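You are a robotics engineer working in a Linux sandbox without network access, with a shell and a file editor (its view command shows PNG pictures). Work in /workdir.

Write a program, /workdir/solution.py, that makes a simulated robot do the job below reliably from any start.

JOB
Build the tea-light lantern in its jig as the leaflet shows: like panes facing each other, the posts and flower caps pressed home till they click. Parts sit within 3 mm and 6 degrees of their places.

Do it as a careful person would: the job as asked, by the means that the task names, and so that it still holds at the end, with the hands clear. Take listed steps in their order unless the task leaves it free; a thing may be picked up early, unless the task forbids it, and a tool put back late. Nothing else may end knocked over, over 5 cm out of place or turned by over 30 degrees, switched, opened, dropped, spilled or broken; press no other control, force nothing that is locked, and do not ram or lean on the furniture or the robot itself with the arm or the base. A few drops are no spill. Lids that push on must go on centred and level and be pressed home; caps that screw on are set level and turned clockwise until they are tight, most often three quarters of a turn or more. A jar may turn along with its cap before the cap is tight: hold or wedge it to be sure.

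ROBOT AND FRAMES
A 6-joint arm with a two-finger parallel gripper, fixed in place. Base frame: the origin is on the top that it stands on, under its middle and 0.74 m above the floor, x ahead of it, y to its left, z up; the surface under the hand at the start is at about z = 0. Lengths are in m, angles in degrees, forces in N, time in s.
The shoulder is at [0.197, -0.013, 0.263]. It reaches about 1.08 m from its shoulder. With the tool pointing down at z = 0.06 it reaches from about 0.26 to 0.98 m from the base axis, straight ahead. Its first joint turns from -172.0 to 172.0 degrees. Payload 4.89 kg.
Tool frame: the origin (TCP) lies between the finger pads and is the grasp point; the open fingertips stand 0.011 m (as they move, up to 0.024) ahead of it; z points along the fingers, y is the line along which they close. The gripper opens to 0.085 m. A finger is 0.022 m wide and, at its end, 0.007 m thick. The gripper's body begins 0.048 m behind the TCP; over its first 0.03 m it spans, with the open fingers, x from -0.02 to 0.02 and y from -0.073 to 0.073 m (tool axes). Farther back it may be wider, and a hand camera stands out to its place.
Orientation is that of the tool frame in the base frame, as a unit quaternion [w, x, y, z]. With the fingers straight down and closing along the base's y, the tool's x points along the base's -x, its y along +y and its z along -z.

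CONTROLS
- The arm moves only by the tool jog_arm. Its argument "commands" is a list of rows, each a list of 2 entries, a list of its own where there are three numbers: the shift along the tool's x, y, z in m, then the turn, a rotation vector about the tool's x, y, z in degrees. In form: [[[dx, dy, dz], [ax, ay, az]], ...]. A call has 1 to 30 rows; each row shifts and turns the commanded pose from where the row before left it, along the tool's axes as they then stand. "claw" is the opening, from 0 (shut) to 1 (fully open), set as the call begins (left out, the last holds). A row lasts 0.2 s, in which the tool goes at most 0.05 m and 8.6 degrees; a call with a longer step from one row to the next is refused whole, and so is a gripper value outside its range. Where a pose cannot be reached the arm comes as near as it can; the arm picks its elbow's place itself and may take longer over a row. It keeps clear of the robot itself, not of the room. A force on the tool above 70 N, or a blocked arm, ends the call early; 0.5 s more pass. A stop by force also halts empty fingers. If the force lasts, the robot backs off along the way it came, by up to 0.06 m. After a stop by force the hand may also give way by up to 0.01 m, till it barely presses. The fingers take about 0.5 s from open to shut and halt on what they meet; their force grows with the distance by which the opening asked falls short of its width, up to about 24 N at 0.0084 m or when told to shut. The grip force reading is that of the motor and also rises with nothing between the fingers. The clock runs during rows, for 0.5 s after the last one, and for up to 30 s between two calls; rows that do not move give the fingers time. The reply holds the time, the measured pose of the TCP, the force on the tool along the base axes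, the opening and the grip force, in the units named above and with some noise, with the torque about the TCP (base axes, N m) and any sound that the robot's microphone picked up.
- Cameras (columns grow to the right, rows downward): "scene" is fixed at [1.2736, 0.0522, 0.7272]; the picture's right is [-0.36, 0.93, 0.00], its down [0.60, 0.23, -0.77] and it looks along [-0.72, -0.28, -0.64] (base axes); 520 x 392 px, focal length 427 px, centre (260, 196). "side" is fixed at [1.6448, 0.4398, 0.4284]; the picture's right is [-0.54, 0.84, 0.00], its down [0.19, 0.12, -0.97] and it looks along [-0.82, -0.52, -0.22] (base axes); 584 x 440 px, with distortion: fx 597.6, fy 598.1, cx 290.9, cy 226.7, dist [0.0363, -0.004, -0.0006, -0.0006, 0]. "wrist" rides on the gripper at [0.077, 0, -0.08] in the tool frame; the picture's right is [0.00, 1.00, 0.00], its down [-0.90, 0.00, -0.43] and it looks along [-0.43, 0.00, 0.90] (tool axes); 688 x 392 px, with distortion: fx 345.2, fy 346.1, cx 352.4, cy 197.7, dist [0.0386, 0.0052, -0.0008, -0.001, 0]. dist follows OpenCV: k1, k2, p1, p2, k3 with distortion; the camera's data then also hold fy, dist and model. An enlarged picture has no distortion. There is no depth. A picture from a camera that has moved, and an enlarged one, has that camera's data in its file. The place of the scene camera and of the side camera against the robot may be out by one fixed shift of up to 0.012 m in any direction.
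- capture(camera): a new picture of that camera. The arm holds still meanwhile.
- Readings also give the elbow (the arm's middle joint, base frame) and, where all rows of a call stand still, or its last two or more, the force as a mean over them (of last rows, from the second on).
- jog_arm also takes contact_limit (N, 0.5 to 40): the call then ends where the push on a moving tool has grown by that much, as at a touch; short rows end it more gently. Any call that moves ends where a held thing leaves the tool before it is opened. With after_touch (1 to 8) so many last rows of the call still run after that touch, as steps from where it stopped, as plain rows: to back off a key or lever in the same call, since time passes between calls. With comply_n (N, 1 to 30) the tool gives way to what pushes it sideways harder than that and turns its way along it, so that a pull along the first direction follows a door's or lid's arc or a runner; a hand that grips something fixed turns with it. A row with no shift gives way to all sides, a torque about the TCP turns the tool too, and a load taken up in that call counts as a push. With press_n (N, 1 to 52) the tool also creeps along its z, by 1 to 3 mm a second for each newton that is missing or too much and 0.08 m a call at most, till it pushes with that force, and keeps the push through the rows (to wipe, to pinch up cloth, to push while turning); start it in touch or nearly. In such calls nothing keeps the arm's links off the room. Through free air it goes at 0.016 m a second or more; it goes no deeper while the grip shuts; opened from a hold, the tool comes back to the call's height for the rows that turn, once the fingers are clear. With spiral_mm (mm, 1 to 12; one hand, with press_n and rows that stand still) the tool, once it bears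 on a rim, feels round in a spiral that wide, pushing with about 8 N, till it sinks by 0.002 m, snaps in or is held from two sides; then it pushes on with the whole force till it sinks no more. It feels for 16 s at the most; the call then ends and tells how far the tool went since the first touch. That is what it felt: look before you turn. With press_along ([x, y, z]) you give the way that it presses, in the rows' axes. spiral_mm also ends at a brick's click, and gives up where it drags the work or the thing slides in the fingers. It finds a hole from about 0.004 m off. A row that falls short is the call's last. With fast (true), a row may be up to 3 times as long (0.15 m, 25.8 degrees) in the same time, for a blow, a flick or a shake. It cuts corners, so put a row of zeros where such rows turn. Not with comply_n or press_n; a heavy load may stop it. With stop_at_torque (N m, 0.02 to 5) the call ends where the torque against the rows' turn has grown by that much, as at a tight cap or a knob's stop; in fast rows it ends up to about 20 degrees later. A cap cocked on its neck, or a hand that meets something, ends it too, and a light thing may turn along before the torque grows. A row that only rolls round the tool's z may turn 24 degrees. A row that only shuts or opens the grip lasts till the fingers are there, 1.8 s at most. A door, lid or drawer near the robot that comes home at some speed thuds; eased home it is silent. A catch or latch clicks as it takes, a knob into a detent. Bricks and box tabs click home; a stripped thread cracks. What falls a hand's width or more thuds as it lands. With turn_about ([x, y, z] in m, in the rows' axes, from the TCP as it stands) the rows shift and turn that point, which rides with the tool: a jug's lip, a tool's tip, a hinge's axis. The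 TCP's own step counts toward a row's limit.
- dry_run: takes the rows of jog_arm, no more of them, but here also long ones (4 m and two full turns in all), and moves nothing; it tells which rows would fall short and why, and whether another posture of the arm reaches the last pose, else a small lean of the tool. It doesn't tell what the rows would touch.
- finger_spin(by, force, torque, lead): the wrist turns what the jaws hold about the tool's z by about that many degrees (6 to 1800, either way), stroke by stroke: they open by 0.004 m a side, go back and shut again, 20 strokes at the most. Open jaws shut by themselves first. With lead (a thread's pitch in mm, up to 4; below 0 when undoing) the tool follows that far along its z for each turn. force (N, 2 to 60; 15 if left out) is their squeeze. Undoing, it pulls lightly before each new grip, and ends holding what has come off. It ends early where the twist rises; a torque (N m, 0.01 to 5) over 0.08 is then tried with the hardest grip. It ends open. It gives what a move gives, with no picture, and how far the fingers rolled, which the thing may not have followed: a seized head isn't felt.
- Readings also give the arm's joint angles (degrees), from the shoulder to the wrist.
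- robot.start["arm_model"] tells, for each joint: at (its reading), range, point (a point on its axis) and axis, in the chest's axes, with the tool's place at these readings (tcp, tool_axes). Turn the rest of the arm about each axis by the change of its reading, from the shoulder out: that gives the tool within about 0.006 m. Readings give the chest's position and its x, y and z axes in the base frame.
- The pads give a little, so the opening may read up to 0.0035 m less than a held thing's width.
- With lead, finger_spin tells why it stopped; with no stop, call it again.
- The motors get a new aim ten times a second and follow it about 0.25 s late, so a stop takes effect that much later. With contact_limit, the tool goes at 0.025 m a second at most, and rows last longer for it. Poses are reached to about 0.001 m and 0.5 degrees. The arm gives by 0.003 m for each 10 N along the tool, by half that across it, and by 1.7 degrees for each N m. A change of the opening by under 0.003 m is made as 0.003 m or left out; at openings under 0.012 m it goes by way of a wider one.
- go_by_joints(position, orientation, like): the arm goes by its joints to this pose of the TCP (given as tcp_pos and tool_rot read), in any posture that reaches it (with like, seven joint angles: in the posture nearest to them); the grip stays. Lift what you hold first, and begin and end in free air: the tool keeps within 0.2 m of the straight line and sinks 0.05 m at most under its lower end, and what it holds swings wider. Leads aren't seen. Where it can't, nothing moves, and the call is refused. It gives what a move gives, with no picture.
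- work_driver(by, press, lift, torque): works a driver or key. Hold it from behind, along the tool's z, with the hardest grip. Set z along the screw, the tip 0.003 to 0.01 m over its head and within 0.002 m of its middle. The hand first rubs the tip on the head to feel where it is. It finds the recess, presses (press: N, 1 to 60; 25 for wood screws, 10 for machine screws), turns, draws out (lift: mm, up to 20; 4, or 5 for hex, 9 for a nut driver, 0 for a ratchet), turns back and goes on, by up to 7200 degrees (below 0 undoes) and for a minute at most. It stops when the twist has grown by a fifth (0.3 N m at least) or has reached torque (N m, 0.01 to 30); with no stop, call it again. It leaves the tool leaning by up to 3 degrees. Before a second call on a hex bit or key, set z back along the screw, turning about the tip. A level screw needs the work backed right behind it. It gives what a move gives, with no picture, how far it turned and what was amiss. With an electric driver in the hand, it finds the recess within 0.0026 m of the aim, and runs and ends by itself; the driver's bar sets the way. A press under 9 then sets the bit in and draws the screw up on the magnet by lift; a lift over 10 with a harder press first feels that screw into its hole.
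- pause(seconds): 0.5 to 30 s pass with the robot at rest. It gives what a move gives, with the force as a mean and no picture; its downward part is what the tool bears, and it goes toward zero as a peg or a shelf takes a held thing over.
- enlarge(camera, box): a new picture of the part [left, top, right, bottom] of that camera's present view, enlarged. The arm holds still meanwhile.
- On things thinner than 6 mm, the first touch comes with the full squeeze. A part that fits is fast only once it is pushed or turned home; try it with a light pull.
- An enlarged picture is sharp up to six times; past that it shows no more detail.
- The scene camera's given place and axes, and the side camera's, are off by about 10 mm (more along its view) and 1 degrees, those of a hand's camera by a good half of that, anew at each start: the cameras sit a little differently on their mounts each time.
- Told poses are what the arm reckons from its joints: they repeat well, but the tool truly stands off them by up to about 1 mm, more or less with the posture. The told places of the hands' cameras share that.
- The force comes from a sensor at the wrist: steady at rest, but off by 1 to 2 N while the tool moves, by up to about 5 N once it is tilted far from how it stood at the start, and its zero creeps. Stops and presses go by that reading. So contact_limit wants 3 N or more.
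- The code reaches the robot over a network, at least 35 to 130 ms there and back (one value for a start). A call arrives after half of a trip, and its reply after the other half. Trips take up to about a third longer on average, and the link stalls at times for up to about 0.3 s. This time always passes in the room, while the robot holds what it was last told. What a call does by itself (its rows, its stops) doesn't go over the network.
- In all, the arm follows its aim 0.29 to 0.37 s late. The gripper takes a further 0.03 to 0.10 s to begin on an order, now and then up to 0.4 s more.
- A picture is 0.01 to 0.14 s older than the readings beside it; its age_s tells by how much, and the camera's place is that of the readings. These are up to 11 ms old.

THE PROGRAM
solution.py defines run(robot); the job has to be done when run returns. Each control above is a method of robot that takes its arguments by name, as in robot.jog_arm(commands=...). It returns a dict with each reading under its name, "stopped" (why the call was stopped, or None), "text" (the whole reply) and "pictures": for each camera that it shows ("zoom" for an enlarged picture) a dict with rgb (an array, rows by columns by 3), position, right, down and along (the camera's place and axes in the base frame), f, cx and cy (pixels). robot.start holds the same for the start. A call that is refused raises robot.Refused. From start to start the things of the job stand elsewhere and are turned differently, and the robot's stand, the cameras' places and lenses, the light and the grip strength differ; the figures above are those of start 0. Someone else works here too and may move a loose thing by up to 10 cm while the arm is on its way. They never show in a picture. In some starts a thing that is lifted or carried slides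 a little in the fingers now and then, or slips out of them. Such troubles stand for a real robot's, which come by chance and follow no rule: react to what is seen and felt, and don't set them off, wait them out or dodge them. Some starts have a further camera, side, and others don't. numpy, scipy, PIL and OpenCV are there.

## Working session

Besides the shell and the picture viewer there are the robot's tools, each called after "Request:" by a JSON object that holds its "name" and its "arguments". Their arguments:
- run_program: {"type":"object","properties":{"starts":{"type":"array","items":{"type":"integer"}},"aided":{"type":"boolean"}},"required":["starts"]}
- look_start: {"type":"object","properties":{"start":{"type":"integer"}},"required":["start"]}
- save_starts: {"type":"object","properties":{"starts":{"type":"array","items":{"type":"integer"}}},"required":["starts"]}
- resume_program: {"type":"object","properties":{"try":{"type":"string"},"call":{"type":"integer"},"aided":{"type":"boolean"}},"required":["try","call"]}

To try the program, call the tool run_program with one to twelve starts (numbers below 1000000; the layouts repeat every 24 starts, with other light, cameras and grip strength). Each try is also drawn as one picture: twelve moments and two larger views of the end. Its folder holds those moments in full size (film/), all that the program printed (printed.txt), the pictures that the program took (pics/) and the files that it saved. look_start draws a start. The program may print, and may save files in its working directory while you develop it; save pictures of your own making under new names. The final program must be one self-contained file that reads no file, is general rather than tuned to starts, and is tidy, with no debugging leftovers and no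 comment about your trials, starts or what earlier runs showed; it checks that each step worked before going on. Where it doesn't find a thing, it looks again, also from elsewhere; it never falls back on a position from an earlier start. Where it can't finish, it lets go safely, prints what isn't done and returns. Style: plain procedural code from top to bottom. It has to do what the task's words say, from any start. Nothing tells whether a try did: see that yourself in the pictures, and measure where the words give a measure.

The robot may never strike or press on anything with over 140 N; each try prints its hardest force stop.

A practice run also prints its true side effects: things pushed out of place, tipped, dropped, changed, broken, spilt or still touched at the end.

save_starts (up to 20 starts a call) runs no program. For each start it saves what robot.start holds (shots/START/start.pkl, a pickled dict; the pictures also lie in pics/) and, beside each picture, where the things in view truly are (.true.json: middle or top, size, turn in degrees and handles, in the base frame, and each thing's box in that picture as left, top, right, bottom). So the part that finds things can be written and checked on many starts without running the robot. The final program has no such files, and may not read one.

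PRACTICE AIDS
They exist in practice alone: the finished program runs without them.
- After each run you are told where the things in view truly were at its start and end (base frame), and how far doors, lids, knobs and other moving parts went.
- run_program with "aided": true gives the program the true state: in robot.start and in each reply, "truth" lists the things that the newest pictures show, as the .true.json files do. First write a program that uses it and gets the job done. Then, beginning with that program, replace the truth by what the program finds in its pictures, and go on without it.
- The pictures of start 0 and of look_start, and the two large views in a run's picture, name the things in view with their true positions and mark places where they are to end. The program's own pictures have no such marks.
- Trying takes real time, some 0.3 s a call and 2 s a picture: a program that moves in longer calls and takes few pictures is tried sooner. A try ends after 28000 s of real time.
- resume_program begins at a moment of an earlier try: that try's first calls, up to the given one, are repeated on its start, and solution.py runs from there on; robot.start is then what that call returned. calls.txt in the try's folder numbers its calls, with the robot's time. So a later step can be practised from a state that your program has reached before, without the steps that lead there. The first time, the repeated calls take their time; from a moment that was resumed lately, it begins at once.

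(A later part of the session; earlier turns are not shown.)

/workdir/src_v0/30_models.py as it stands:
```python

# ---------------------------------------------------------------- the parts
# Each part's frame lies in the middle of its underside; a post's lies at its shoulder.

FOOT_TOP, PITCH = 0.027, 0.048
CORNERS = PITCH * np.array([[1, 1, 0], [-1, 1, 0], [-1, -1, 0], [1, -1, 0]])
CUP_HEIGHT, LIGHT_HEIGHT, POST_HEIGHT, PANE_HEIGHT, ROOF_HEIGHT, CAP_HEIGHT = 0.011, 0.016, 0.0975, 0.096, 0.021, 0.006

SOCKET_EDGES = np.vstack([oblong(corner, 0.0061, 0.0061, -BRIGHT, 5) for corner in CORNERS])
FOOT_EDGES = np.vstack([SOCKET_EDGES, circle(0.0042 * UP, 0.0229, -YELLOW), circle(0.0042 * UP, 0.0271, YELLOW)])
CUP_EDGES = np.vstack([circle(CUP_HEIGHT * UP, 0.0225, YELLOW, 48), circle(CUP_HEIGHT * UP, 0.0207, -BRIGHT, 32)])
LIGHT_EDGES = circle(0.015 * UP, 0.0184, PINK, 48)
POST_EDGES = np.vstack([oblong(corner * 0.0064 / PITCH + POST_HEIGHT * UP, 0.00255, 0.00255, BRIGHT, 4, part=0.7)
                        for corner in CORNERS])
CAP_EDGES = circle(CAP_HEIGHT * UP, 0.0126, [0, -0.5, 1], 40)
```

```bash
cd /workdir && ls && wc -l src/*.py && cat mk.sh && cat src/10_base.py src/20_edges.py
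```

```text
__pycache__
ed.py
exp.py
k10.pkl
last.sh
lib0.py
m6_cam.npy
m6_tcp.npy
mk.sh
off.py
pics
roof2.json
runs
sh.py
sheet.py
shots
solution.py
src
src_v0
start0
t1.py
t2.py
t3.py
t4.py
t5.py
t6.py
t7.py
t8.py
t9.py
tab.py
vis0.py
  135 src/10_base.py
  161 src/20_edges.py
   82 src/25_search.py
  100 src/30_models.py
  139 src/40_plan.py
   82 src/50_look.py
  197 src/60_job.py
   63 src/dev.py
  959 total
cd /workdir; cat src/[0-9]*.py src/dev.py > solution.py; python3 -m py_compile solution.py
"""Build the tea-light lantern: cup, tea light, posts, panes, roof frame and flower caps.

Things are found by their colours, measured by their edges with the wrist camera, measured again
in the hand, set in by feel, and looked at once more. Lengths are in m, angles in degrees.
"""
import cv2
import numpy as np
from scipy.ndimage import gaussian_filter1d
from scipy.optimize import least_squares
from scipy.spatial.transform import Rotation

UP = np.array([0.0, 0.0, 1.0])

# The arm: first joint's axis, shoulder height, link lengths and wrist offsets.
AXIS, SHOULDER_Z = np.array([0.06, 0.0, 0.0]), 0.263
UPPER_ARM, FOREARM, SIDE_OFFSET, WRIST_LINK, TOOL_LENGTH = 0.425, 0.392, 0.134, 0.100, 0.242
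FULL_OPENING = 0.0852

# The wrist camera's nominal place, and its right, down and along axes, in the tool frame.
LENS_AT = np.array([0.077, 0.0, -0.079])
LENS_AXES = Rotation.from_matrix(np.array([[0, 1, 0], [-0.9028, 0, -0.43], [-0.43, 0, 0.9028]]).T).as_matrix()

now = {}      # the robot, its last readings, the pose that it was last told to take, and what it holds
known = {}    # the poses of the things that have been found
seen_in = {}  # the wrist picture in which each of them was last found
waiting = {}  # for each kind of part, the places in its stand that are still filled
built = []    # the parts that are set in: kind and pose in the foot's frame


class Trouble(Exception):
    """A step has not worked."""


# ---------------------------------------------------------------- poses (4 x 4 matrices)

def pose(position=(0, 0, 0), turn=(0, 0, 0)):
    T = np.eye(4)
    T[:3, :3] = Rotation.from_rotvec(turn, degrees=True).as_matrix()
    T[:3, 3] = position
    return T


def spin(yaw):
    return pose(turn=yaw * UP)


def shifted(T, shift):
    moved = T.copy()
    moved[:3, 3] += shift
    return moved


def raised(T, height):
    return shifted(T, height * UP)


def inverse(T):
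    return np.linalg.inv(T)


def carry(T, points):
    return np.asarray(points, float) @ T[:3, :3].T + T[:3, 3]


def turn_of(T):
    return Rotation.from_matrix(T[:3, :3]).as_rotvec(degrees=True)


def gap(A, B):
    return np.linalg.norm(A[:3, 3] - B[:3, 3])


def angle_between(A, B):
    return np.linalg.norm(turn_of(inverse(A) @ B))


def wrap(angle):
    return (angle + 180) % 360 - 180


def hand(position, heading, tilt=0.0):
    """Fingers down, the camera facing the heading, then the fingertips swung that way by tilt."""
    return pose(position, heading * UP) @ pose(turn=(0, 180 - tilt, 0))


def grid(*axes):
    return np.stack(np.meshgrid(*axes, indexing="ij"), -1).reshape(-1, len(axes)).astype(float)


def copies(points, places):
    return (np.reshape(places, (-1, 1, 3)) + points).reshape(-1, 3)


# ---------------------------------------------------------------- moving the tool

def read(reply):
    w, x, y, z = reply["tool_rot"]
    now["at"] = pose(reply["tcp_pos"], Rotation.from_quat([x, y, z, w]).as_rotvec(degrees=True))
    now["width"] = reply["gripper_width"]
    now["clicked"] = now.get("clicked") or any(word in str(reply.get("heard")) for word in ("snap", "click"))
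    return reply


def line(A, B, step=0.045):
    turn = turn_of(inverse(A) @ B)
    count = int(max(1, np.ceil(gap(A, B) / step), np.ceil(np.linalg.norm(turn) / 8.3)))
    return [shifted(A @ pose(turn=turn * k), (B - A)[:3, 3] * k) for k in np.arange(1, count + 1) / count]


def move(*poses, step=0.045, rest=0, opening=None, **options):
    """Take the tool through these poses, then stand still for some rows. Tells if it was stopped."""
    rows, last = [], now["aim"]
    for goal in poses:
        for T in line(last, goal, step):
            change, last = inverse(last) @ T, T
            rows.append([change[:3, 3].tolist(), turn_of(change).tolist()])
    rows += [[[0, 0, 0], [0, 0, 0]]] * rest
    if opening is not None:
        options["claw"] = min(1.0, opening / FULL_OPENING)
    for first in range(0, len(rows), 30):
        stopped = read(now["robot"].jog_arm(commands=rows[first:first + 30], **options))["stopped"]
        if stopped:
            break
    on_aim = not stopped and gap(last, now["at"]) < 0.0008 and angle_between(last, now["at"]) < 0.5
    now["aim"] = last if on_aim else now["at"]
    if now["load"] and opening is None and ("left the tool" in str(stopped) or now["width"] < 0.001):
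        now["load"] = None
        raise Trouble("the part slipped out of the fingers")
    return bool(stopped)


def fingertip(opening):
    """How far the fingertips stand ahead of the TCP at an opening."""
    return np.interp(opening, [0, 0.02, 0.032, 0.047, 0.06, 0.072, 0.085],
                     [0.0238, 0.0237, 0.023, 0.0215, 0.019, 0.016, 0.011])


# ---------------------------------------------------------------- pictures

def view_of(picture, tool=None):
    """A picture with its camera's told pose; for the wrist camera, with the tool's pose too."""
    view = dict(picture, told=pose(picture["position"]))
    view["told"][:3, :3] = Rotation.from_matrix(np.c_[picture["right"], picture["down"], picture["along"]]).as_matrix()
    if tool is not None:
        view["tool"] = pose(tool[:3, 3])
        view["tool"][:3, :3] = view["told"][:3, :3] @ LENS_AXES.T
    return view


def lens(view, mount=None):
    """The pose of a view's camera; mount is how the wrist camera sits off its nominal place."""
    if "tool" not in view:
        return view["told"]
    T = pose(LENS_AT)
    T[:3, :3] = LENS_AXES
    return view["tool"] @ T @ (now["mount"] if mount is None else mount)


def project(view, points, camera=None):
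    d = carry(inverse(lens(view) if camera is None else camera), points)
    depth = np.maximum(d[..., 2], 1e-3)
    x, y = d[..., 0] / depth, d[..., 1] / depth
    if "dist" in view:
        k1, k2, p1, p2, k3 = view["dist"]
        r = np.minimum(x * x + y * y, 4.0)
        g = 1 + r * (k1 + r * (k2 + r * k3))
        x, y = x * g + 2 * p1 * x * y + p2 * (r + 2 * x * x), y * g + p1 * (r + 2 * y * y) + 2 * p2 * x * y
    return np.stack([view["f"] * x + view["cx"] - 0.5, view.get("fy", view["f"]) * y + view["cy"] - 0.5], -1)


def in_picture(view, pixels):
    return np.all((pixels > 3) & (pixels < np.array(view["rgb"].shape[1::-1]) - 4), -1)


def snap(around=None, margin=0.008):
    """A wrist picture, enlarged round these points if any are given."""
    robot = now["robot"]
    if around is not None:
        frame = dict(now["frame"], tool=now["at"])
        pixels = project(frame, around)
        pad = margin * frame["f"] / np.linalg.norm(np.mean(around, 0) - lens(frame)[:3, 3])
        size = np.array(frame["rgb"].shape[1::-1], float)
        low, high = pixels.min(0) - pad, pixels.max(0) + pad
        half = size * np.clip(((high - low) / size).max(), 1 / 6, 1) / 2
        if half[0] < 0.45 * size[0]:
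            middle = np.clip((low + high) / 2, half + 0.01, size - half - 0.01)
            reply = robot.enlarge(camera="wrist", box=[*(middle - half).tolist(), *(middle + half).tolist()])
            return view_of(reply["pictures"]["zoom"], now["at"])
    now["frame"] = robot.capture(camera="wrist")["pictures"]["wrist"]
    return view_of(now["frame"], now["at"])


# ---------------------------------------------------------------- measuring things by their edges
# A row of an edge model is a point on an edge, the edge's direction, the way out across it, a
# direction that must face the camera (or zeros), and the colour that falls off on the way out.

BRIGHT, WARM, YELLOW, PINK, ANY = np.array([[0.4, 0.4, 0.2], [1.0, -0.6, -0.4], [0.4, 0.6, -0.7], [1.0, -1.0, 0.0], [0, 0, 0]])
ALWAYS, SIDE_SEEN, SIDE_HIDDEN = 0, 1, -1


def edge(start, end, out, colour, count=8, facing=(0, 0, 0)):
    start, end = np.array([start, end], float)
    along = (end - start) / np.linalg.norm(end - start)
    points = start + np.outer((np.arange(count) + 0.5) / count, end - start)
    return np.c_[points, np.tile(np.r_[along, out, facing, colour], (count, 1))]


def oblong(middle, half_x, half_y, colour, count=8, when=ALWAYS, part=0.8):
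    rows = []
    for out in np.array([[1, 0, 0], [0, 1, 0], [-1, 0, 0], [0, -1, 0]]):
        centre = middle + out * [half_x, half_y, 0]
        reach = np.cross(UP, out) * [half_x, half_y, 0] * part
        rows.append(edge(centre - reach, centre + reach, out, colour, count, when * out))
    return np.vstack(rows)


def circle(middle, radius, colour, count=32, when=ALWAYS):
    angle = (np.arange(count) + 0.5) * 2 * np.pi / count
    out = np.c_[np.cos(angle), np.sin(angle), 0 * angle]
    return np.c_[middle + radius * out, np.cross(UP, out), out, when * out, np.tile(colour, (count, 1))]


def placed(T, model):
    turned = (model[:, 3:12].reshape(-1, 3) @ T[:3, :3].T).reshape(-1, 9)
    return np.c_[carry(T, model[:, :3]), turned, model[:, 12:]]


def all_round(model, turn=90):
    both = np.vstack([model, placed(np.diag([1.0, -1, 1, 1]), model)])
    return np.vstack([placed(spin(yaw), both) for yaw in range(0, 360, turn)])


def find_edges(view, camera, model, reach):
    """Where a model's edges show within reach of their places: the rows found, their pixels and
    normals, the pixels per m, and how many rows ought to show."""
    points = model[:, :3]
    sight = camera[:3, 3] - points
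    pixels = project(view, points, camera)
    along = project(view, points + 1e-4 * model[:, 3:6], camera) - pixels
    along /= np.linalg.norm(along, axis=1, keepdims=True) + 1e-12
    across = along[:, ::-1] * [1, -1]
    outside = project(view, points + 1e-4 * model[:, 6:9], camera) - pixels
    across *= np.where(np.sum(across * outside, 1, keepdims=True) < 0, -1, 1)
    scale = view["f"] / np.median(np.abs(sight @ camera[:3, 2]))
    width = np.clip(reach * scale, 2.0, 60.0)
    steps = np.arange(-width - 2, width + 2.01, 0.5)
    image, rows = view["rgb"].astype(np.float32), np.arange(len(model))
    profile = np.mean([cv2.remap(image, np.float32((pixels + k * along)[:, None] + steps[:, None] * across[:, None]),
                                 None, cv2.INTER_LINEAR, borderMode=cv2.BORDER_REPLICATE) for k in range(-2, 3)], 0)
    fall = -2 * gaussian_filter1d(profile, 2.0, axis=1, order=1)
    slope = np.where(model[:, 12:].any(1)[:, None], np.sum(fall * model[:, None, 12:], 2), 0.6 * np.linalg.norm(fall, axis=2))
    best = (slope * (1 - 0.4 * (steps / width) ** 2))[:, 4:-4].argmax(1) + 4
    for _ in range(2):
        before, peak, after = (slope[rows, best + k] for k in (-1, 0, 1))
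        best = np.clip(best + (after > peak) - (before > peak), 1, len(steps) - 2)
    before, peak, after = (slope[rows, best + k] for k in (-1, 0, 1))
    offset = steps[best] + 0.25 * (before - after) / np.minimum(before - 2 * peak + after, -1e-6)
    due = (np.sum(model[:, 9:12] * sight, 1) >= 0) & in_picture(view, pixels)
    rows = rows[due & (peak > 1.5) & (peak >= before) & (peak >= after)]
    return rows, (pixels + offset[:, None] * across)[rows], across[rows], scale, due.sum()


def fit(views, model, T, free="xyc", reaches=(0.002, 0.001, 0.0007), mount=None):
    """Lay an edge model on the views. free names the shifts (xyz) and turns (abc) that may change,
    along the model's own axes; a mount, if given, is fitted too. Gives the pose, the share of the
    edges that lie where it puts them, and the mount."""
    axes = ["xyzabc".index(name) for name in free] + (list(range(6, 12)) if mount is not None else [])
    share = 0.0

    def varied(values):
        change = np.zeros(12)
        change[axes] = values
        return T @ pose(change[:3] / 1000, change[3:6]), \
            None if mount is None else mount @ pose(change[6:9] / 1000, change[9:])

    def misses(values):
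        moved, remounted = varied(values)
        parts = [np.sum((project(view, carry(moved, model[rows, :3]), lens(view, remounted)) - pixels) * across, 1)
                 / scale * 1000 for view, (rows, pixels, across, scale, _) in zip(views, found)]
        return np.concatenate(parts + [0.02 * values])

    for reach in reaches:
        found = [find_edges(view, lens(view, mount), placed(T, model), reach) for view in views]
        if sum(len(rows) for rows, *_ in found) < 8:
            return T, 0.0, mount
        result = least_squares(misses, np.zeros(len(axes)), loss="cauchy", f_scale=200 * reach, xtol=1e-3, ftol=1e-4)
        T, mount = varied(result.x)
        limit = np.concatenate([np.full(len(rows), max(0.25, 600 / scale)) for rows, _, _, scale, _ in found])
        share = np.sum(np.abs(result.fun[:len(limit)]) < limit) / sum(count for *_, count in found)
    return T, share, mount


def measure(model, T, free, offsets=((0, 0, 0),)):
    """Take a close picture and fit a model to it, starting from each offset: pose and share."""
    view = snap(carry(T, model[:, :3]), 0.004 + np.abs(offsets).max())
    return max((fit([view], model, T @ pose(offset), free)[:2] for offset in offsets), key=lambda result: result[1])
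```

```bash
cd /workdir && cat src/25_search.py src/30_models.py
```

```text
# ---------------------------------------------------------------- finding things by their colours
# A colour is the mean and spread of log red/green, log blue/green and log brightness, each taken
# against the table's own. A look is a list of patches: the colours that some points may show.

COLOURS = {"table": ((0.00, 0.00, 0.00), (0.10, 0.08, 0.35)), "dark": ((0.57, -0.22, -0.50), (0.10, 0.08, 0.28)),
           "wood": ((0.44, -0.29, 0.15), (0.07, 0.09, 0.25)), "post": ((0.58, -0.39, -0.15), (0.07, 0.09, 0.35)),
           "brass": ((0.56, -1.00, -0.35), (0.11, 0.28, 0.55)), "pink": ((0.66, 0.09, 0.27), (0.13, 0.07, 0.30)),
           "orange": ((0.82, -0.70, -0.05), (0.12, 0.20, 0.35)), "blue": ((-0.10, 0.45, -0.25), (0.16, 0.17, 0.40)),
           "white": ((0.31, 0.00, 0.35), (0.06, 0.06, 0.25)), "red": ((1.20, 0.10, -0.20), (0.30, 0.14, 0.45)),
           "robot": ((0.26, 0.01, -0.80), (0.06, 0.06, 0.40))}


def colour_maps(view):
    """For each colour, how surely each pixel shows it. The panes' colours are spread, as they show edge-on."""
    if "maps" not in view:
        red, green, blue = np.moveaxis(np.log(cv2.GaussianBlur(view["rgb"].astype(np.float32), (0, 0), 0.6) + 10), 2, 0)
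        shade = np.stack([red - green, blue - green, (red + green + blue) / 3], -1)
        table = (shade[..., 0] < -0.12) & (np.abs(shade[..., 1]) < 0.18)
        shade -= np.median(shade[table], 0) if table.mean() > 0.02 else (-0.3, 0.0, 4.9)
        odds = {name: (1 + np.sum(((shade - mean) / spread) ** 2, -1) / 6) ** -4.5
                for name, (mean, spread) in COLOURS.items()}
        total = sum(odds.values()) + 0.003
        view["maps"] = {name: cv2.dilate(np.float32(odds[name] / total), np.ones((5, 5) if name in ("orange", "blue") else (1, 1)))
                        for name in odds}
    return view["maps"]


def likeness(view, look, places):
    """How well a thing at each of these places (x, y, yaw) would match the view, from 0 to 1."""
    maps, camera = colour_maps(view), lens(view)
    score = np.ones(len(places))
    for colours, points in look:
        alive = np.flatnonzero(score > 0.02)
        spots = np.exp(1j * np.radians(places[alive, 2:])) * (points[:, 0] + 1j * points[:, 1])
        world = np.stack([spots.real + places[alive, :1], spots.imag + places[alive, 1:2], 0 * spots.real + points[:, 2]], -1)
        chance = np.pad(np.minimum(1, sum(maps[name] for name in colours.split())), 1, constant_values=0.2)
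        pixels = np.clip(np.rint(project(view, world, camera)) + 1, 0, np.array(chance.shape[::-1]) - 1).astype(int)
        shown = np.zeros(len(places))
        shown[alive] = chance[pixels[..., 1], pixels[..., 0]].mean(1)
        score *= shown
    return score ** (1 / len(look))


def visible(view, look, T):
    """The share of a look that is in the picture and not behind the robot."""
    pixels = project(view, carry(T, np.vstack([points for _, points in look])))
    columns, rows = np.rint(pixels[in_picture(view, pixels)]).astype(int).T
    return np.sum(colour_maps(view)["robot"][rows, columns] < 0.5) / len(pixels)


def search(view, look, period, near, radius, step=0.008):
    """The best match of a look within a radius of a point: its pose and its likeness."""
    across = np.arange(-radius, radius + step / 2, step)
    spots = grid(near[0] + across, near[1] + across, [0])
    colours, points = look[0]
    spots = spots[likeness(view, [(colours, points[:1])], spots) > 0.3]
    places = copies(grid([0], [0], np.arange(0, period or 1, 10)), spots)
    if not len(places):
        return np.eye(4), 0.0
    rough = likeness(view, [(colours, points[::1 + len(points) // 12]) for colours, points in look], places)
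    places = places[np.argsort(-rough)[:100]]
    for keep, shrink in ((12, 2), (4, 4), (2, 8), (1, 16)):
        places = places[np.argsort(-likeness(view, look, places))[:keep]]
        moves = grid([-1, 0, 1], [-1, 0, 1], [-1, 0, 1] if period else [0]) * [step, step, 10] / shrink
        places = copies(np.vstack([moves, 2 * moves]), places)
    scores = likeness(view, look, places)
    x, y, yaw = places[scores >= scores.max() - 0.002].mean(0)
    return pose((x, y, 0), yaw * UP), scores.max()


def ring(radius, z, count=16):
    return circle(z * UP, radius, ANY, count)[:, :3]


def disc(radius, z):
    return np.vstack([z * UP, ring(radius / 2, z, 7), ring(radius, z)])


def outline(half_x, half_y, z):
    return oblong(z * UP, half_x, half_y, ANY, 11, part=1.0)[:, :3]


# ---------------------------------------------------------------- the parts
# A part's frame lies in the middle of its underside, a post's at its shoulder. The frames of the
# foot, the stands and the leaflet lie on the table, the leaflet's under its lower edge.

FOOT_TOP, PITCH, POST_HEIGHT, PEG_TIP = 0.027, 0.048, 0.098, 0.107
CORNERS = PITCH * np.array([[1, 1, 0], [-1, 1, 0], [-1, -1, 0], [1, -1, 0]])
SHEET = pose(turn=(63.2, 0, 0))

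RING_EDGES = np.vstack([circle(0.0312 * UP, 0.0229, -YELLOW), circle(0.0312 * UP, 0.0271, YELLOW)])
SOCKET_EDGES = oblong(FOOT_TOP * UP, 0.0061, 0.0061, -BRIGHT, 5)
CUP_EDGES = np.vstack([circle(0.011 * UP, 0.0225, YELLOW, 48), circle(0.011 * UP, 0.0207, -BRIGHT, 32)])
LIGHT_EDGES = circle(0.016 * UP, 0.0184, PINK, 48)
CAP_EDGES = circle(0.006 * UP, 0.0126, (0, -0.5, 1), 40)
RIB_EDGES = all_round(np.vstack([edge((0.009, 0.0045, POST_HEIGHT), (0.009, 0.0085, POST_HEIGHT), (1, 0, 0), ANY, 3),
                                 edge((0.004, 0.0045, POST_HEIGHT), (0.004, 0.0085, POST_HEIGHT), (-1, 0, 0), BRIGHT, 4)]))
POST_EDGES = np.vstack([RIB_EDGES, all_round(np.vstack([
    edge((0.009, 0.009, 0.003), (0.009, 0.009, 0.09), (0, 1, 0), ANY, 8, (1, 0, 0)),
    edge((0.009, 0.0022, 0.003), (0.009, 0.0022, 0.088), (0, -1, 0), BRIGHT, 6, (1, 0, 0)),
    edge((0.009, 0.0022, 0.094), (0.009, 0.004, POST_HEIGHT), (0, -1, 0), BRIGHT, 4, (1, 0, 0)),
    edge((0.009, 0.0066, 0), (0.009, 0.0082, 0), -UP, ANY, 8, (1, 0, 0))]))])
PANE_EDGES = all_round(np.vstack([
    edge((0, 0.0015, 0.096), (0.04, 0.0015, 0.096), (0, 1, 0), ANY, 7),
    edge((0.0425, 0, 0.096), (0.0425, 0.0006, 0.096), (1, 0, 0), ANY, 4),
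    edge((0.0425, 0.0015, 0.025), (0.0425, 0.0015, 0.094), (0, 1, 0), ANY, 8, (1, 0, 0)),
    edge((0.0425, 0, 0), (0.0425, 0.0004, 0), -UP, ANY, 4, (1, 0, 0))]), 180)
ROOF_EDGES = np.vstack([oblong(0.012 * UP, 0.066, 0.066, ANY, 10, SIDE_HIDDEN), oblong(0 * UP, 0.066, 0.066, ANY, 10, SIDE_SEEN),
                        oblong(0.012 * UP, 0.036, 0.036, ANY, 10, SIDE_SEEN), oblong(0 * UP, 0.036, 0.036, ANY, 10, SIDE_HIDDEN)]
                       + [circle(corner + 0.0195 * UP, 0.0128, BRIGHT, 20) for corner in CORNERS])

# size: half length, half width, bottom and top.  turn: after how many degrees it fits again.
# width: between the pads.  sides: where along its y it may be held.  low: the fingertips' height on it.
# inset: how far up the pads its middle lies.  entry: how high over its seat it begins to go in.
# short: how far over its seat it may be let go.  lift: what clears its neighbours.
# play: how far off its seat it may look at the end.  press: the height of its top, if it has to click.
PARTS = {
    "cup": dict(edges=CUP_EDGES, size=(0.0225, 0.0225, 0, 0.011), turn=15, width=0.045, sides=[0], low=0.0025, inset=0.005,
                entry=0.0042, short=0.003, lift=0.04, play=0.0013, press=None),
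    "tea light": dict(edges=LIGHT_EDGES, size=(0.019, 0.019, 0, 0.016), turn=15, width=0.038, sides=[0], low=0.007, inset=0.005,
                      entry=0.009, short=0.005, lift=0.04, play=0.0028, press=None),
    "post": dict(edges=POST_EDGES, size=(0.009, 0.009, -0.012, PEG_TIP), turn=90, width=0.018, sides=[0], low=0.061, inset=0.02,
                 entry=0.012, short=0.004, lift=0.13, play=0.002, press=PEG_TIP),
    "pane": dict(edges=PANE_EDGES, size=(0.0425, 0.0015, 0, 0.096), turn=180, width=0.003, sides=[0], low=0.072, inset=0.014,
                 entry=PEG_TIP, short=0.008, lift=0.11, play=0.0025, press=None),
    "roof frame": dict(edges=ROOF_EDGES, size=(0.066, 0.066, 0, 0.021), turn=90, width=0.03, sides=[-0.051, 0.051], low=0.002,
                       inset=0.005, entry=0.009, short=0.004, lift=0.04, play=0.0018, press=None),
    "cap": dict(edges=CAP_EDGES, size=(0.016, 0.016, 0, 0.006), turn=15, width=0.031, sides=[0], low=-0.003, inset=0.005,
                entry=0.005, short=0.003, lift=0.03, play=0.002, press=0.006)}

# The stands' half length, half width and height, and the places of the parts in them.
STANDS = {"post": (0.11, 0.03, 0.020), "pane": (0.115, 0.052, 0.026), "cap": (0.105, 0.03, 0.016)}
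SLOTS = {"post": grid(0.055 * np.arange(-1.5, 2), [0], [0.020]), "pane": grid([-0.0575, 0.0575], [-0.0285, 0.0285], [0.006]),
         "cap": grid(0.052 * np.arange(-1.5, 2), [0], [0.023])}

# The leaflet's steps: kind of part, its colour if that matters, and its seat in the foot's frame.
STEPS = ([("cup", "", pose(FOOT_TOP * UP)), ("tea light", "", pose((FOOT_TOP + 0.002) * UP))]
         + [("post", "", pose(corner + FOOT_TOP * UP)) for corner in CORNERS]
         + [("pane", colour, spin(yaw) @ pose((0, PITCH, FOOT_TOP)))
            for colour, yaw in (("orange", 0), ("orange", 180), ("blue", 90), ("blue", 270))]
         + [("roof frame", "", pose((FOOT_TOP + POST_HEIGHT) * UP))]
         + [("cap", "", pose(corner + (FOOT_TOP + POST_HEIGHT + 0.016) * UP)) for corner in CORNERS])


def look_of(name):
    """The look of a thing or of its stand, and after how many degrees it looks the same again."""
    if name == "foot":
        return [("dark", np.vstack([disc(0.014, FOOT_TOP), outline(0.035, 0.035, FOOT_TOP)])),
                ("dark", outline(0.062, 0.062, FOOT_TOP)), ("wood", outline(0.087, 0.087, 0.009)),
                ("table", outline(0.106, 0.106, 0.004))], 90
    if name == "leaflet":
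        return [("white", carry(SHEET, grid([0, -0.2, -0.1, 0.1, 0.2], [0.004, 0.01], [0]))),
                ("white", carry(SHEET, grid(np.linspace(-0.2, 0.2, 9), np.linspace(0.01, 0.29, 7), [0]))),
                ("white", carry(SHEET, grid([-0.204, 0.204], np.linspace(0.01, 0.29, 9), [0]))),
                ("table wood", grid(np.linspace(-0.2, 0.2, 11), [-0.012], [0])),
                ("table", grid([-0.225, 0.225], [0, 0.02], [0]))], 360
    if name == "cup":
        return [("brass", disc(0.019, 0.008)), ("table wood", ring(0.029, 0.006))], 0
    if name == "tea light":
        return [("pink", disc(0.0155, 0.016)), ("table wood", ring(0.028, 0.010))], 0
    if name == "roof frame":
        return [("table", np.vstack([0.012 * UP, outline(0.027, 0.027, 0.008)])), ("dark", outline(0.04, 0.04, 0.012)),
                ("dark", outline(0.063, 0.063, 0.012)), ("wood post", copies(disc(0.009, 0.021), CORNERS)),
                ("table", outline(0.075, 0.075, 0.006))], 90
    half_x, half_y, top = STANDS[name]
    colours, points = {"post": ("post dark", grid([-0.005, 0.005], [-0.005, 0.005], [0.035, 0.065, 0.09])),
                       "pane": ("orange blue", grid([-0.038, 0.038], [0], [0.03, 0.05, 0.07, 0.09])),
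                       "cap": ("white red pink", disc(0.009, 0.006))}[name]
    return [("wood " + colours, np.vstack([top * UP, outline(half_x - 0.012, half_y - 0.012, top)])),
            (colours, copies(points, waiting[name])), ("wood orange blue", outline(half_x - 0.004, half_y - 0.004, top)),
            ("table orange blue", outline(half_x + 0.010, half_y + 0.010, top / 2))], 360


def lantern_edges():
    """The edges that show the foot's pose at the present stage."""
    kinds = [kind for kind, _ in built]
    if "roof frame" in kinds:
        return placed(built[kinds.index("roof frame")][1], ROOF_EDGES)
    return np.vstack([RING_EDGES] + [placed(pose(corner + FOOT_TOP * UP), RIB_EDGES) if k < kinds.count("post")
                                     else placed(pose(corner), SOCKET_EDGES) for k, corner in enumerate(CORNERS)])
```

```bash
cd /workdir && cat src/40_plan.py src/50_look.py
```

```text
# ---------------------------------------------------------------- choosing poses and ways

def posture(T):
    """For a tool pose: the first and last joints, the stretch from shoulder to wrist, and the arm's links as balls."""
    wrist = T[:3, 3] - TOOL_LENGTH * T[:3, 2]
    x, y, _ = wrist - AXIS
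    swing = np.arctan2(y, x) - np.arcsin(min(1.0, SIDE_OFFSET / np.hypot(x, y)))
    out, left = np.array([np.cos(swing), np.sin(swing), 0]), np.array([-np.sin(swing), np.cos(swing), 0])
    link = np.cross(T[:3, 2], left)
    link /= np.linalg.norm(link)
    knuckle = wrist - WRIST_LINK * link
    ahead, above = (knuckle - AXIS) @ out, knuckle[2] - SHOULDER_Z
    stretch = np.hypot(ahead, above) * np.sign(ahead)
    roll = np.arctan2(np.cross(link, -T[:3, 0]) @ T[:3, 2], -link @ T[:3, 0])
    bend = np.arccos(np.clip((stretch ** 2 + UPPER_ARM ** 2 - FOREARM ** 2) / (2 * stretch * UPPER_ARM), -1, 1))
    rise = np.arctan2(above, ahead) + bend
    elbow = AXIS + SHOULDER_Z * UP + UPPER_ARM * (np.cos(rise) * out + np.sin(rise) * UP)
    links = np.vstack([wrist, knuckle, np.linspace(knuckle - SIDE_OFFSET * left, elbow, 5), elbow + SIDE_OFFSET * left])
    return np.degrees(swing), np.degrees(roll), stretch, np.c_[links, np.full(len(links), 0.06)]


def hand_balls(opening, load=None):
    """Fingers, gripper, camera and any held part (kind, pose) as balls in the tool frame: x, y, z, radius."""
    finger = [(0.007, 0.0035, 0.004, 0.004), (0.007, 0.004, 0.012, 0.004), (0.005, 0.006, 0.021, 0.006),
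              (0.005, 0.007, 0.032, 0.007), (0.004, 0.016, 0.052, 0.015)]
    balls = [(x * sx, (opening / 2 + y) * sy, fingertip(opening) - back, radius)
             for x, y, back, radius in finger for sx in (-1, 1) for sy in (-1, 1)]
    balls += [(0, (0.04 + opening / 6) * sy, -0.06, 0.022) for sy in (-1, 1)]
    balls += [(0, 0, -back, 0.042) for back in (0.09, 0.13, 0.17)] + [(0.078, 0, -0.093, 0.03)]
    if load:
        half_x, half_y, bottom, top = PARTS[load[0]]["size"]
        corners = carry(load[1], grid(np.linspace(-half_x, half_x, 5), np.linspace(-half_y, half_y, 5), [bottom, top]))
        balls += np.c_[corners, np.zeros(len(corners))].tolist()
    return np.array(balls)


def obstacles(but=None):
    """What stands on the table as boxes (inverse poses, half sizes), leaving out a part at this pose."""
    boxes = [(np.eye(4), (3, 3, -1, 0)), (pose((0, -0.05, 0)), (0.135, 0.19, 0, 0.1))]
    parts = [(kind, known["foot"] @ seat) for kind, seat in built]
    for name, T in known.items():
        if name == "foot":
            boxes += [(T, (0.095, 0.095, 0, 0.009)), (T, (0.08, 0.08, 0, FOOT_TOP))]
        elif name == "leaflet":
            boxes += [(T @ SHEET @ pose((0, 0.15, 0)), (0.225, 0.16, -0.02, 0.008)), (T @ pose((0, 0.14, 0)), (0.22, 0.06, 0, 0.14))]
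        else:
            parts += [(name, T @ pose(slot)) for slot in waiting[name]]
            if name in STANDS:
                boxes.append((T, (*STANDS[name][:2], 0, STANDS[name][2])))
    boxes += [(T, PARTS[kind]["size"]) for kind, T in parts if but is None or gap(T, but) > 0.001]
    return (np.array([inverse(raised(T, 0) @ pose((low + high) / 2 * UP)) for T, (_, _, low, high) in boxes]),
            np.array([(x, y, (high - low) / 2) for _, (x, y, low, high) in boxes]))


def room(T, balls, boxes):
    """The distance from each box to the hand and the arm at a tool pose."""
    balls = np.vstack([np.c_[carry(T, balls[:, :3]), balls[:, 3]], posture(T)[3]])
    frames, halves = boxes
    local = balls[:, :3] @ frames[:, :3, :3].transpose(0, 2, 1) + frames[:, None, :3, 3]
    outside = np.abs(local) - halves[:, None]
    return (np.linalg.norm(np.maximum(outside, 0), axis=2) + np.minimum(outside.max(2), 0) - balls[:, 3]).min(1)


def strain(T):
    """What a tool pose costs for being near the arm's limits; infinite if it is out of reach."""
    _, roll, stretch, _ = posture(T)
    if not (0.17 < stretch < 0.808 and abs(roll) < 172):
        return np.inf
    return max(0, stretch - 0.77, 0.22 - stretch) * 50 + max(0, abs(roll) - 150) / 40


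def cost(T, balls, boxes):
    """What a tool pose costs for strain, for crowding, and for the wrist's turn from where it is now."""
    total = strain(T)
    if total < np.inf:
        distances = room(T, balls, boxes)
        total += np.inf if distances.min() < 0.0005 else 4 * np.sum(np.maximum(0, 1 - distances / 0.02) ** 2)
    return total + abs(posture(T)[1] - posture(now["aim"])[1]) / 400


def easiest(choices):
    """The choice (cost, ...) that costs least, without its cost."""
    best = min(choices, key=lambda choice: choice[0], default=[np.inf])
    if best[0] == np.inf:
        raise Trouble("the hand has no room or reach for it")
    return best[1:]


def within_reach(T):
    """The pose, drawn in or pushed out until the arm reaches it."""
    out = (T[:3, 3] - AXIS) * [1, 1, 0]
    for _ in range(20):
        stretch = posture(T)[2]
        if 0.17 < stretch < 0.808:
            break
        T = shifted(T, out / np.linalg.norm(out) * (0.01 if stretch < 0.5 else -0.01))
    return T


def arc(A, B):
    """A way round the base that keeps the last joint inside its range."""
    def terms(T):
        x, y, z = T[:3, 3] - AXIS
        heading = np.degrees(np.arctan2(-T[0, 1], T[1, 1]))
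        swing, roll, _, _ = posture(T)
        rest = turn_of(inverse(hand((0, 0, 0), heading)) @ T)
        return np.array([np.arctan2(y, x), np.hypot(x, y), z, swing - roll + wrap(heading - swing + roll), *rest])

    def between(k):
        bearing, radius, z, heading, *rest = a + (b - a) * k
        return hand(AXIS + [radius * np.cos(bearing), radius * np.sin(bearing), z], heading) @ pose(turn=rest)

    a, b = terms(A), terms(B)
    length = np.linalg.norm((b - a)[:3] * [max(a[1], b[1]), 1, 1])
    count = int(max(1, np.ceil(length / 0.04), np.ceil(np.linalg.norm((b - a)[3:]) / 8)))
    return [within_reach(between(k)) for k in np.arange(1, count + 1) / count]


def way_to(goal, balls):
    """The lowest way to a pose that keeps clear of everything; longer ways pass above all the parts."""
    start, boxes = now["aim"], obstacles()
    ends = [(T, room(T, balls, boxes), (carry(T, balls[:, :3])[:, 2] - balls[:, 3]).min()) for T in (start, goal)]
    far = np.hypot(*(goal - start)[:2, 3]) > 0.12
    for height in np.arange(0.17 if far else 0.05, 0.5, 0.04):
        A, B = (within_reach(raised(T, max(0, height - lowest))) for T, _, lowest in ends)
        way = line(start, A) + arc(A, B) + line(B, goal)
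        if all(np.all(room(T, balls, boxes) > np.minimum(0.025, np.minimum(*(free + 0.2 * gap(T, end) for end, free, _ in ends))) - 0.003)
               for T in way):
            return [T for before, T in zip([start] + way, way) if not np.allclose(before, T, atol=1e-5)]
    raise Trouble("there is no free way for the hand")


def travel(goal, opening=None):
    """Go to a pose through free air and come to rest there."""
    balls = hand_balls(max(now["width"], opening or 0), now["load"])
    if move(*way_to(goal, balls), rest=4, opening=opening) or gap(goal, now["at"]) > 0.012:
        raise Trouble("the arm did not get where it was sent")


# ---------------------------------------------------------------- looking for things

def wanted():
    return ["leaflet"] + [kind for kind in PARTS if len(waiting[kind])]


def guess(name):
    """Take a thing's rough place from a new picture of the scene camera."""
    if "scene" not in now:
        now["scene"] = view_of(now["robot"].capture(camera="scene")["pictures"]["scene"])
    T, score = search(now["scene"], *look_of(name), (0.45, 0), 1.0)
    if score > 0.5:
        known[name] = T
    return score > 0.5


def viewpoint(target, distance, heading, tilt=0.0):
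    T = hand((0, 0, 0), heading, tilt)
    return shifted(T, target - carry(T, LENS_AT + distance * LENS_AXES[:, 2]))


def look_at(name, target, distance):
    """Look down on a point for a thing, and note the other things that show well. Tells if it was found."""
    balls, boxes = hand_balls(FULL_OPENING), obstacles()
    poses = [(viewpoint(target, distance, heading, tilt), tilt) for heading in range(0, 360, 20) for tilt in (-20, -10, 0, 15, 30)]
    travel(*easiest((cost(T, balls, boxes) + abs(tilt + 10) / 40, T) for T, tilt in poses), FULL_OPENING)
    view = snap()
    now.pop("scene", None)
    for other in dict.fromkeys([name] + wanted()):
        look, period = look_of(other)
        if other != name and other in known and visible(view, look, known[other]) < 0.9:
            continue
        T, score = search(view, look, period, *((known[other][:2, 3], 0.14) if other in known else (target, 0.5)))
        if score > (0.6 if other == name else 0.68) and visible(view, look, T) > (0.75 if other == name else 0.9):
            known[other], seen_in[other] = T, view
    return seen_in.get(name) is view


def locate(name):
    """Find a thing with the wrist camera: where it is believed to be, else where the scene camera
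    shows it, else from places all over the table."""
    distance, centre = (0.55, (0, 0.06, 0.12)) if name == "leaflet" else (0.38, (0, 0, 0.03))
    for _ in range(2):
        if name in known or guess(name):
            if look_at(name, carry(known[name], centre), distance):
                return
            del known[name]
    for radius, bearing in grid([0.5, 0.8], [0, -35, -70, 35]):
        if look_at(name, radius * spin(bearing)[:3, 0], 0.5) and look_at(name, carry(known[name], centre), distance):
            return
        known.pop(name, None)
    raise Trouble(f"the {name} was not found")


def calibrate():
    """Find the foot's exact pose, and how the wrist camera sits on its mount, from views all round."""
    foot, views = known["foot"], []
    out = np.degrees(np.arctan2(foot[1, 3], foot[0, 3]))
    for heading, aside, distance in ((90, 0, 0.28), (90, 0, 0.17), (0, -0.1, 0.27), (0, 0.1, 0.27), (0, 0, 0.17), (-90, 0, 0.17), (-90, 0, 0.28)):
        T = viewpoint(carry(foot, FOOT_TOP * UP) + aside * spin(out)[:3, 1], distance, out + heading)
        if cost(T, hand_balls(FULL_OPENING), obstacles()) < 3:
            travel(T)
            views.append(snap(carry(foot, CORNERS + FOOT_TOP * UP), 0.025))
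    foot, share, mount = fit(views, lantern_edges(), foot, "xyc", (0.008, 0.005, 0.003, 0.0015, 0.0008), now["mount"])
    if share < 0.5:
        raise Trouble("the foot could not be measured")
    known["foot"], now["mount"] = foot, mount


def survey():
    """Find everything, so that the hand can keep clear of it."""
    move(within_reach(raised(now["at"], max(0, 0.34 - now["at"][2, 3]))))
    for name in wanted():
        guess(name)
    locate("foot")
    calibrate()
    seen_in.clear()
    for name in wanted():
        if name not in seen_in:
            locate(name)
```

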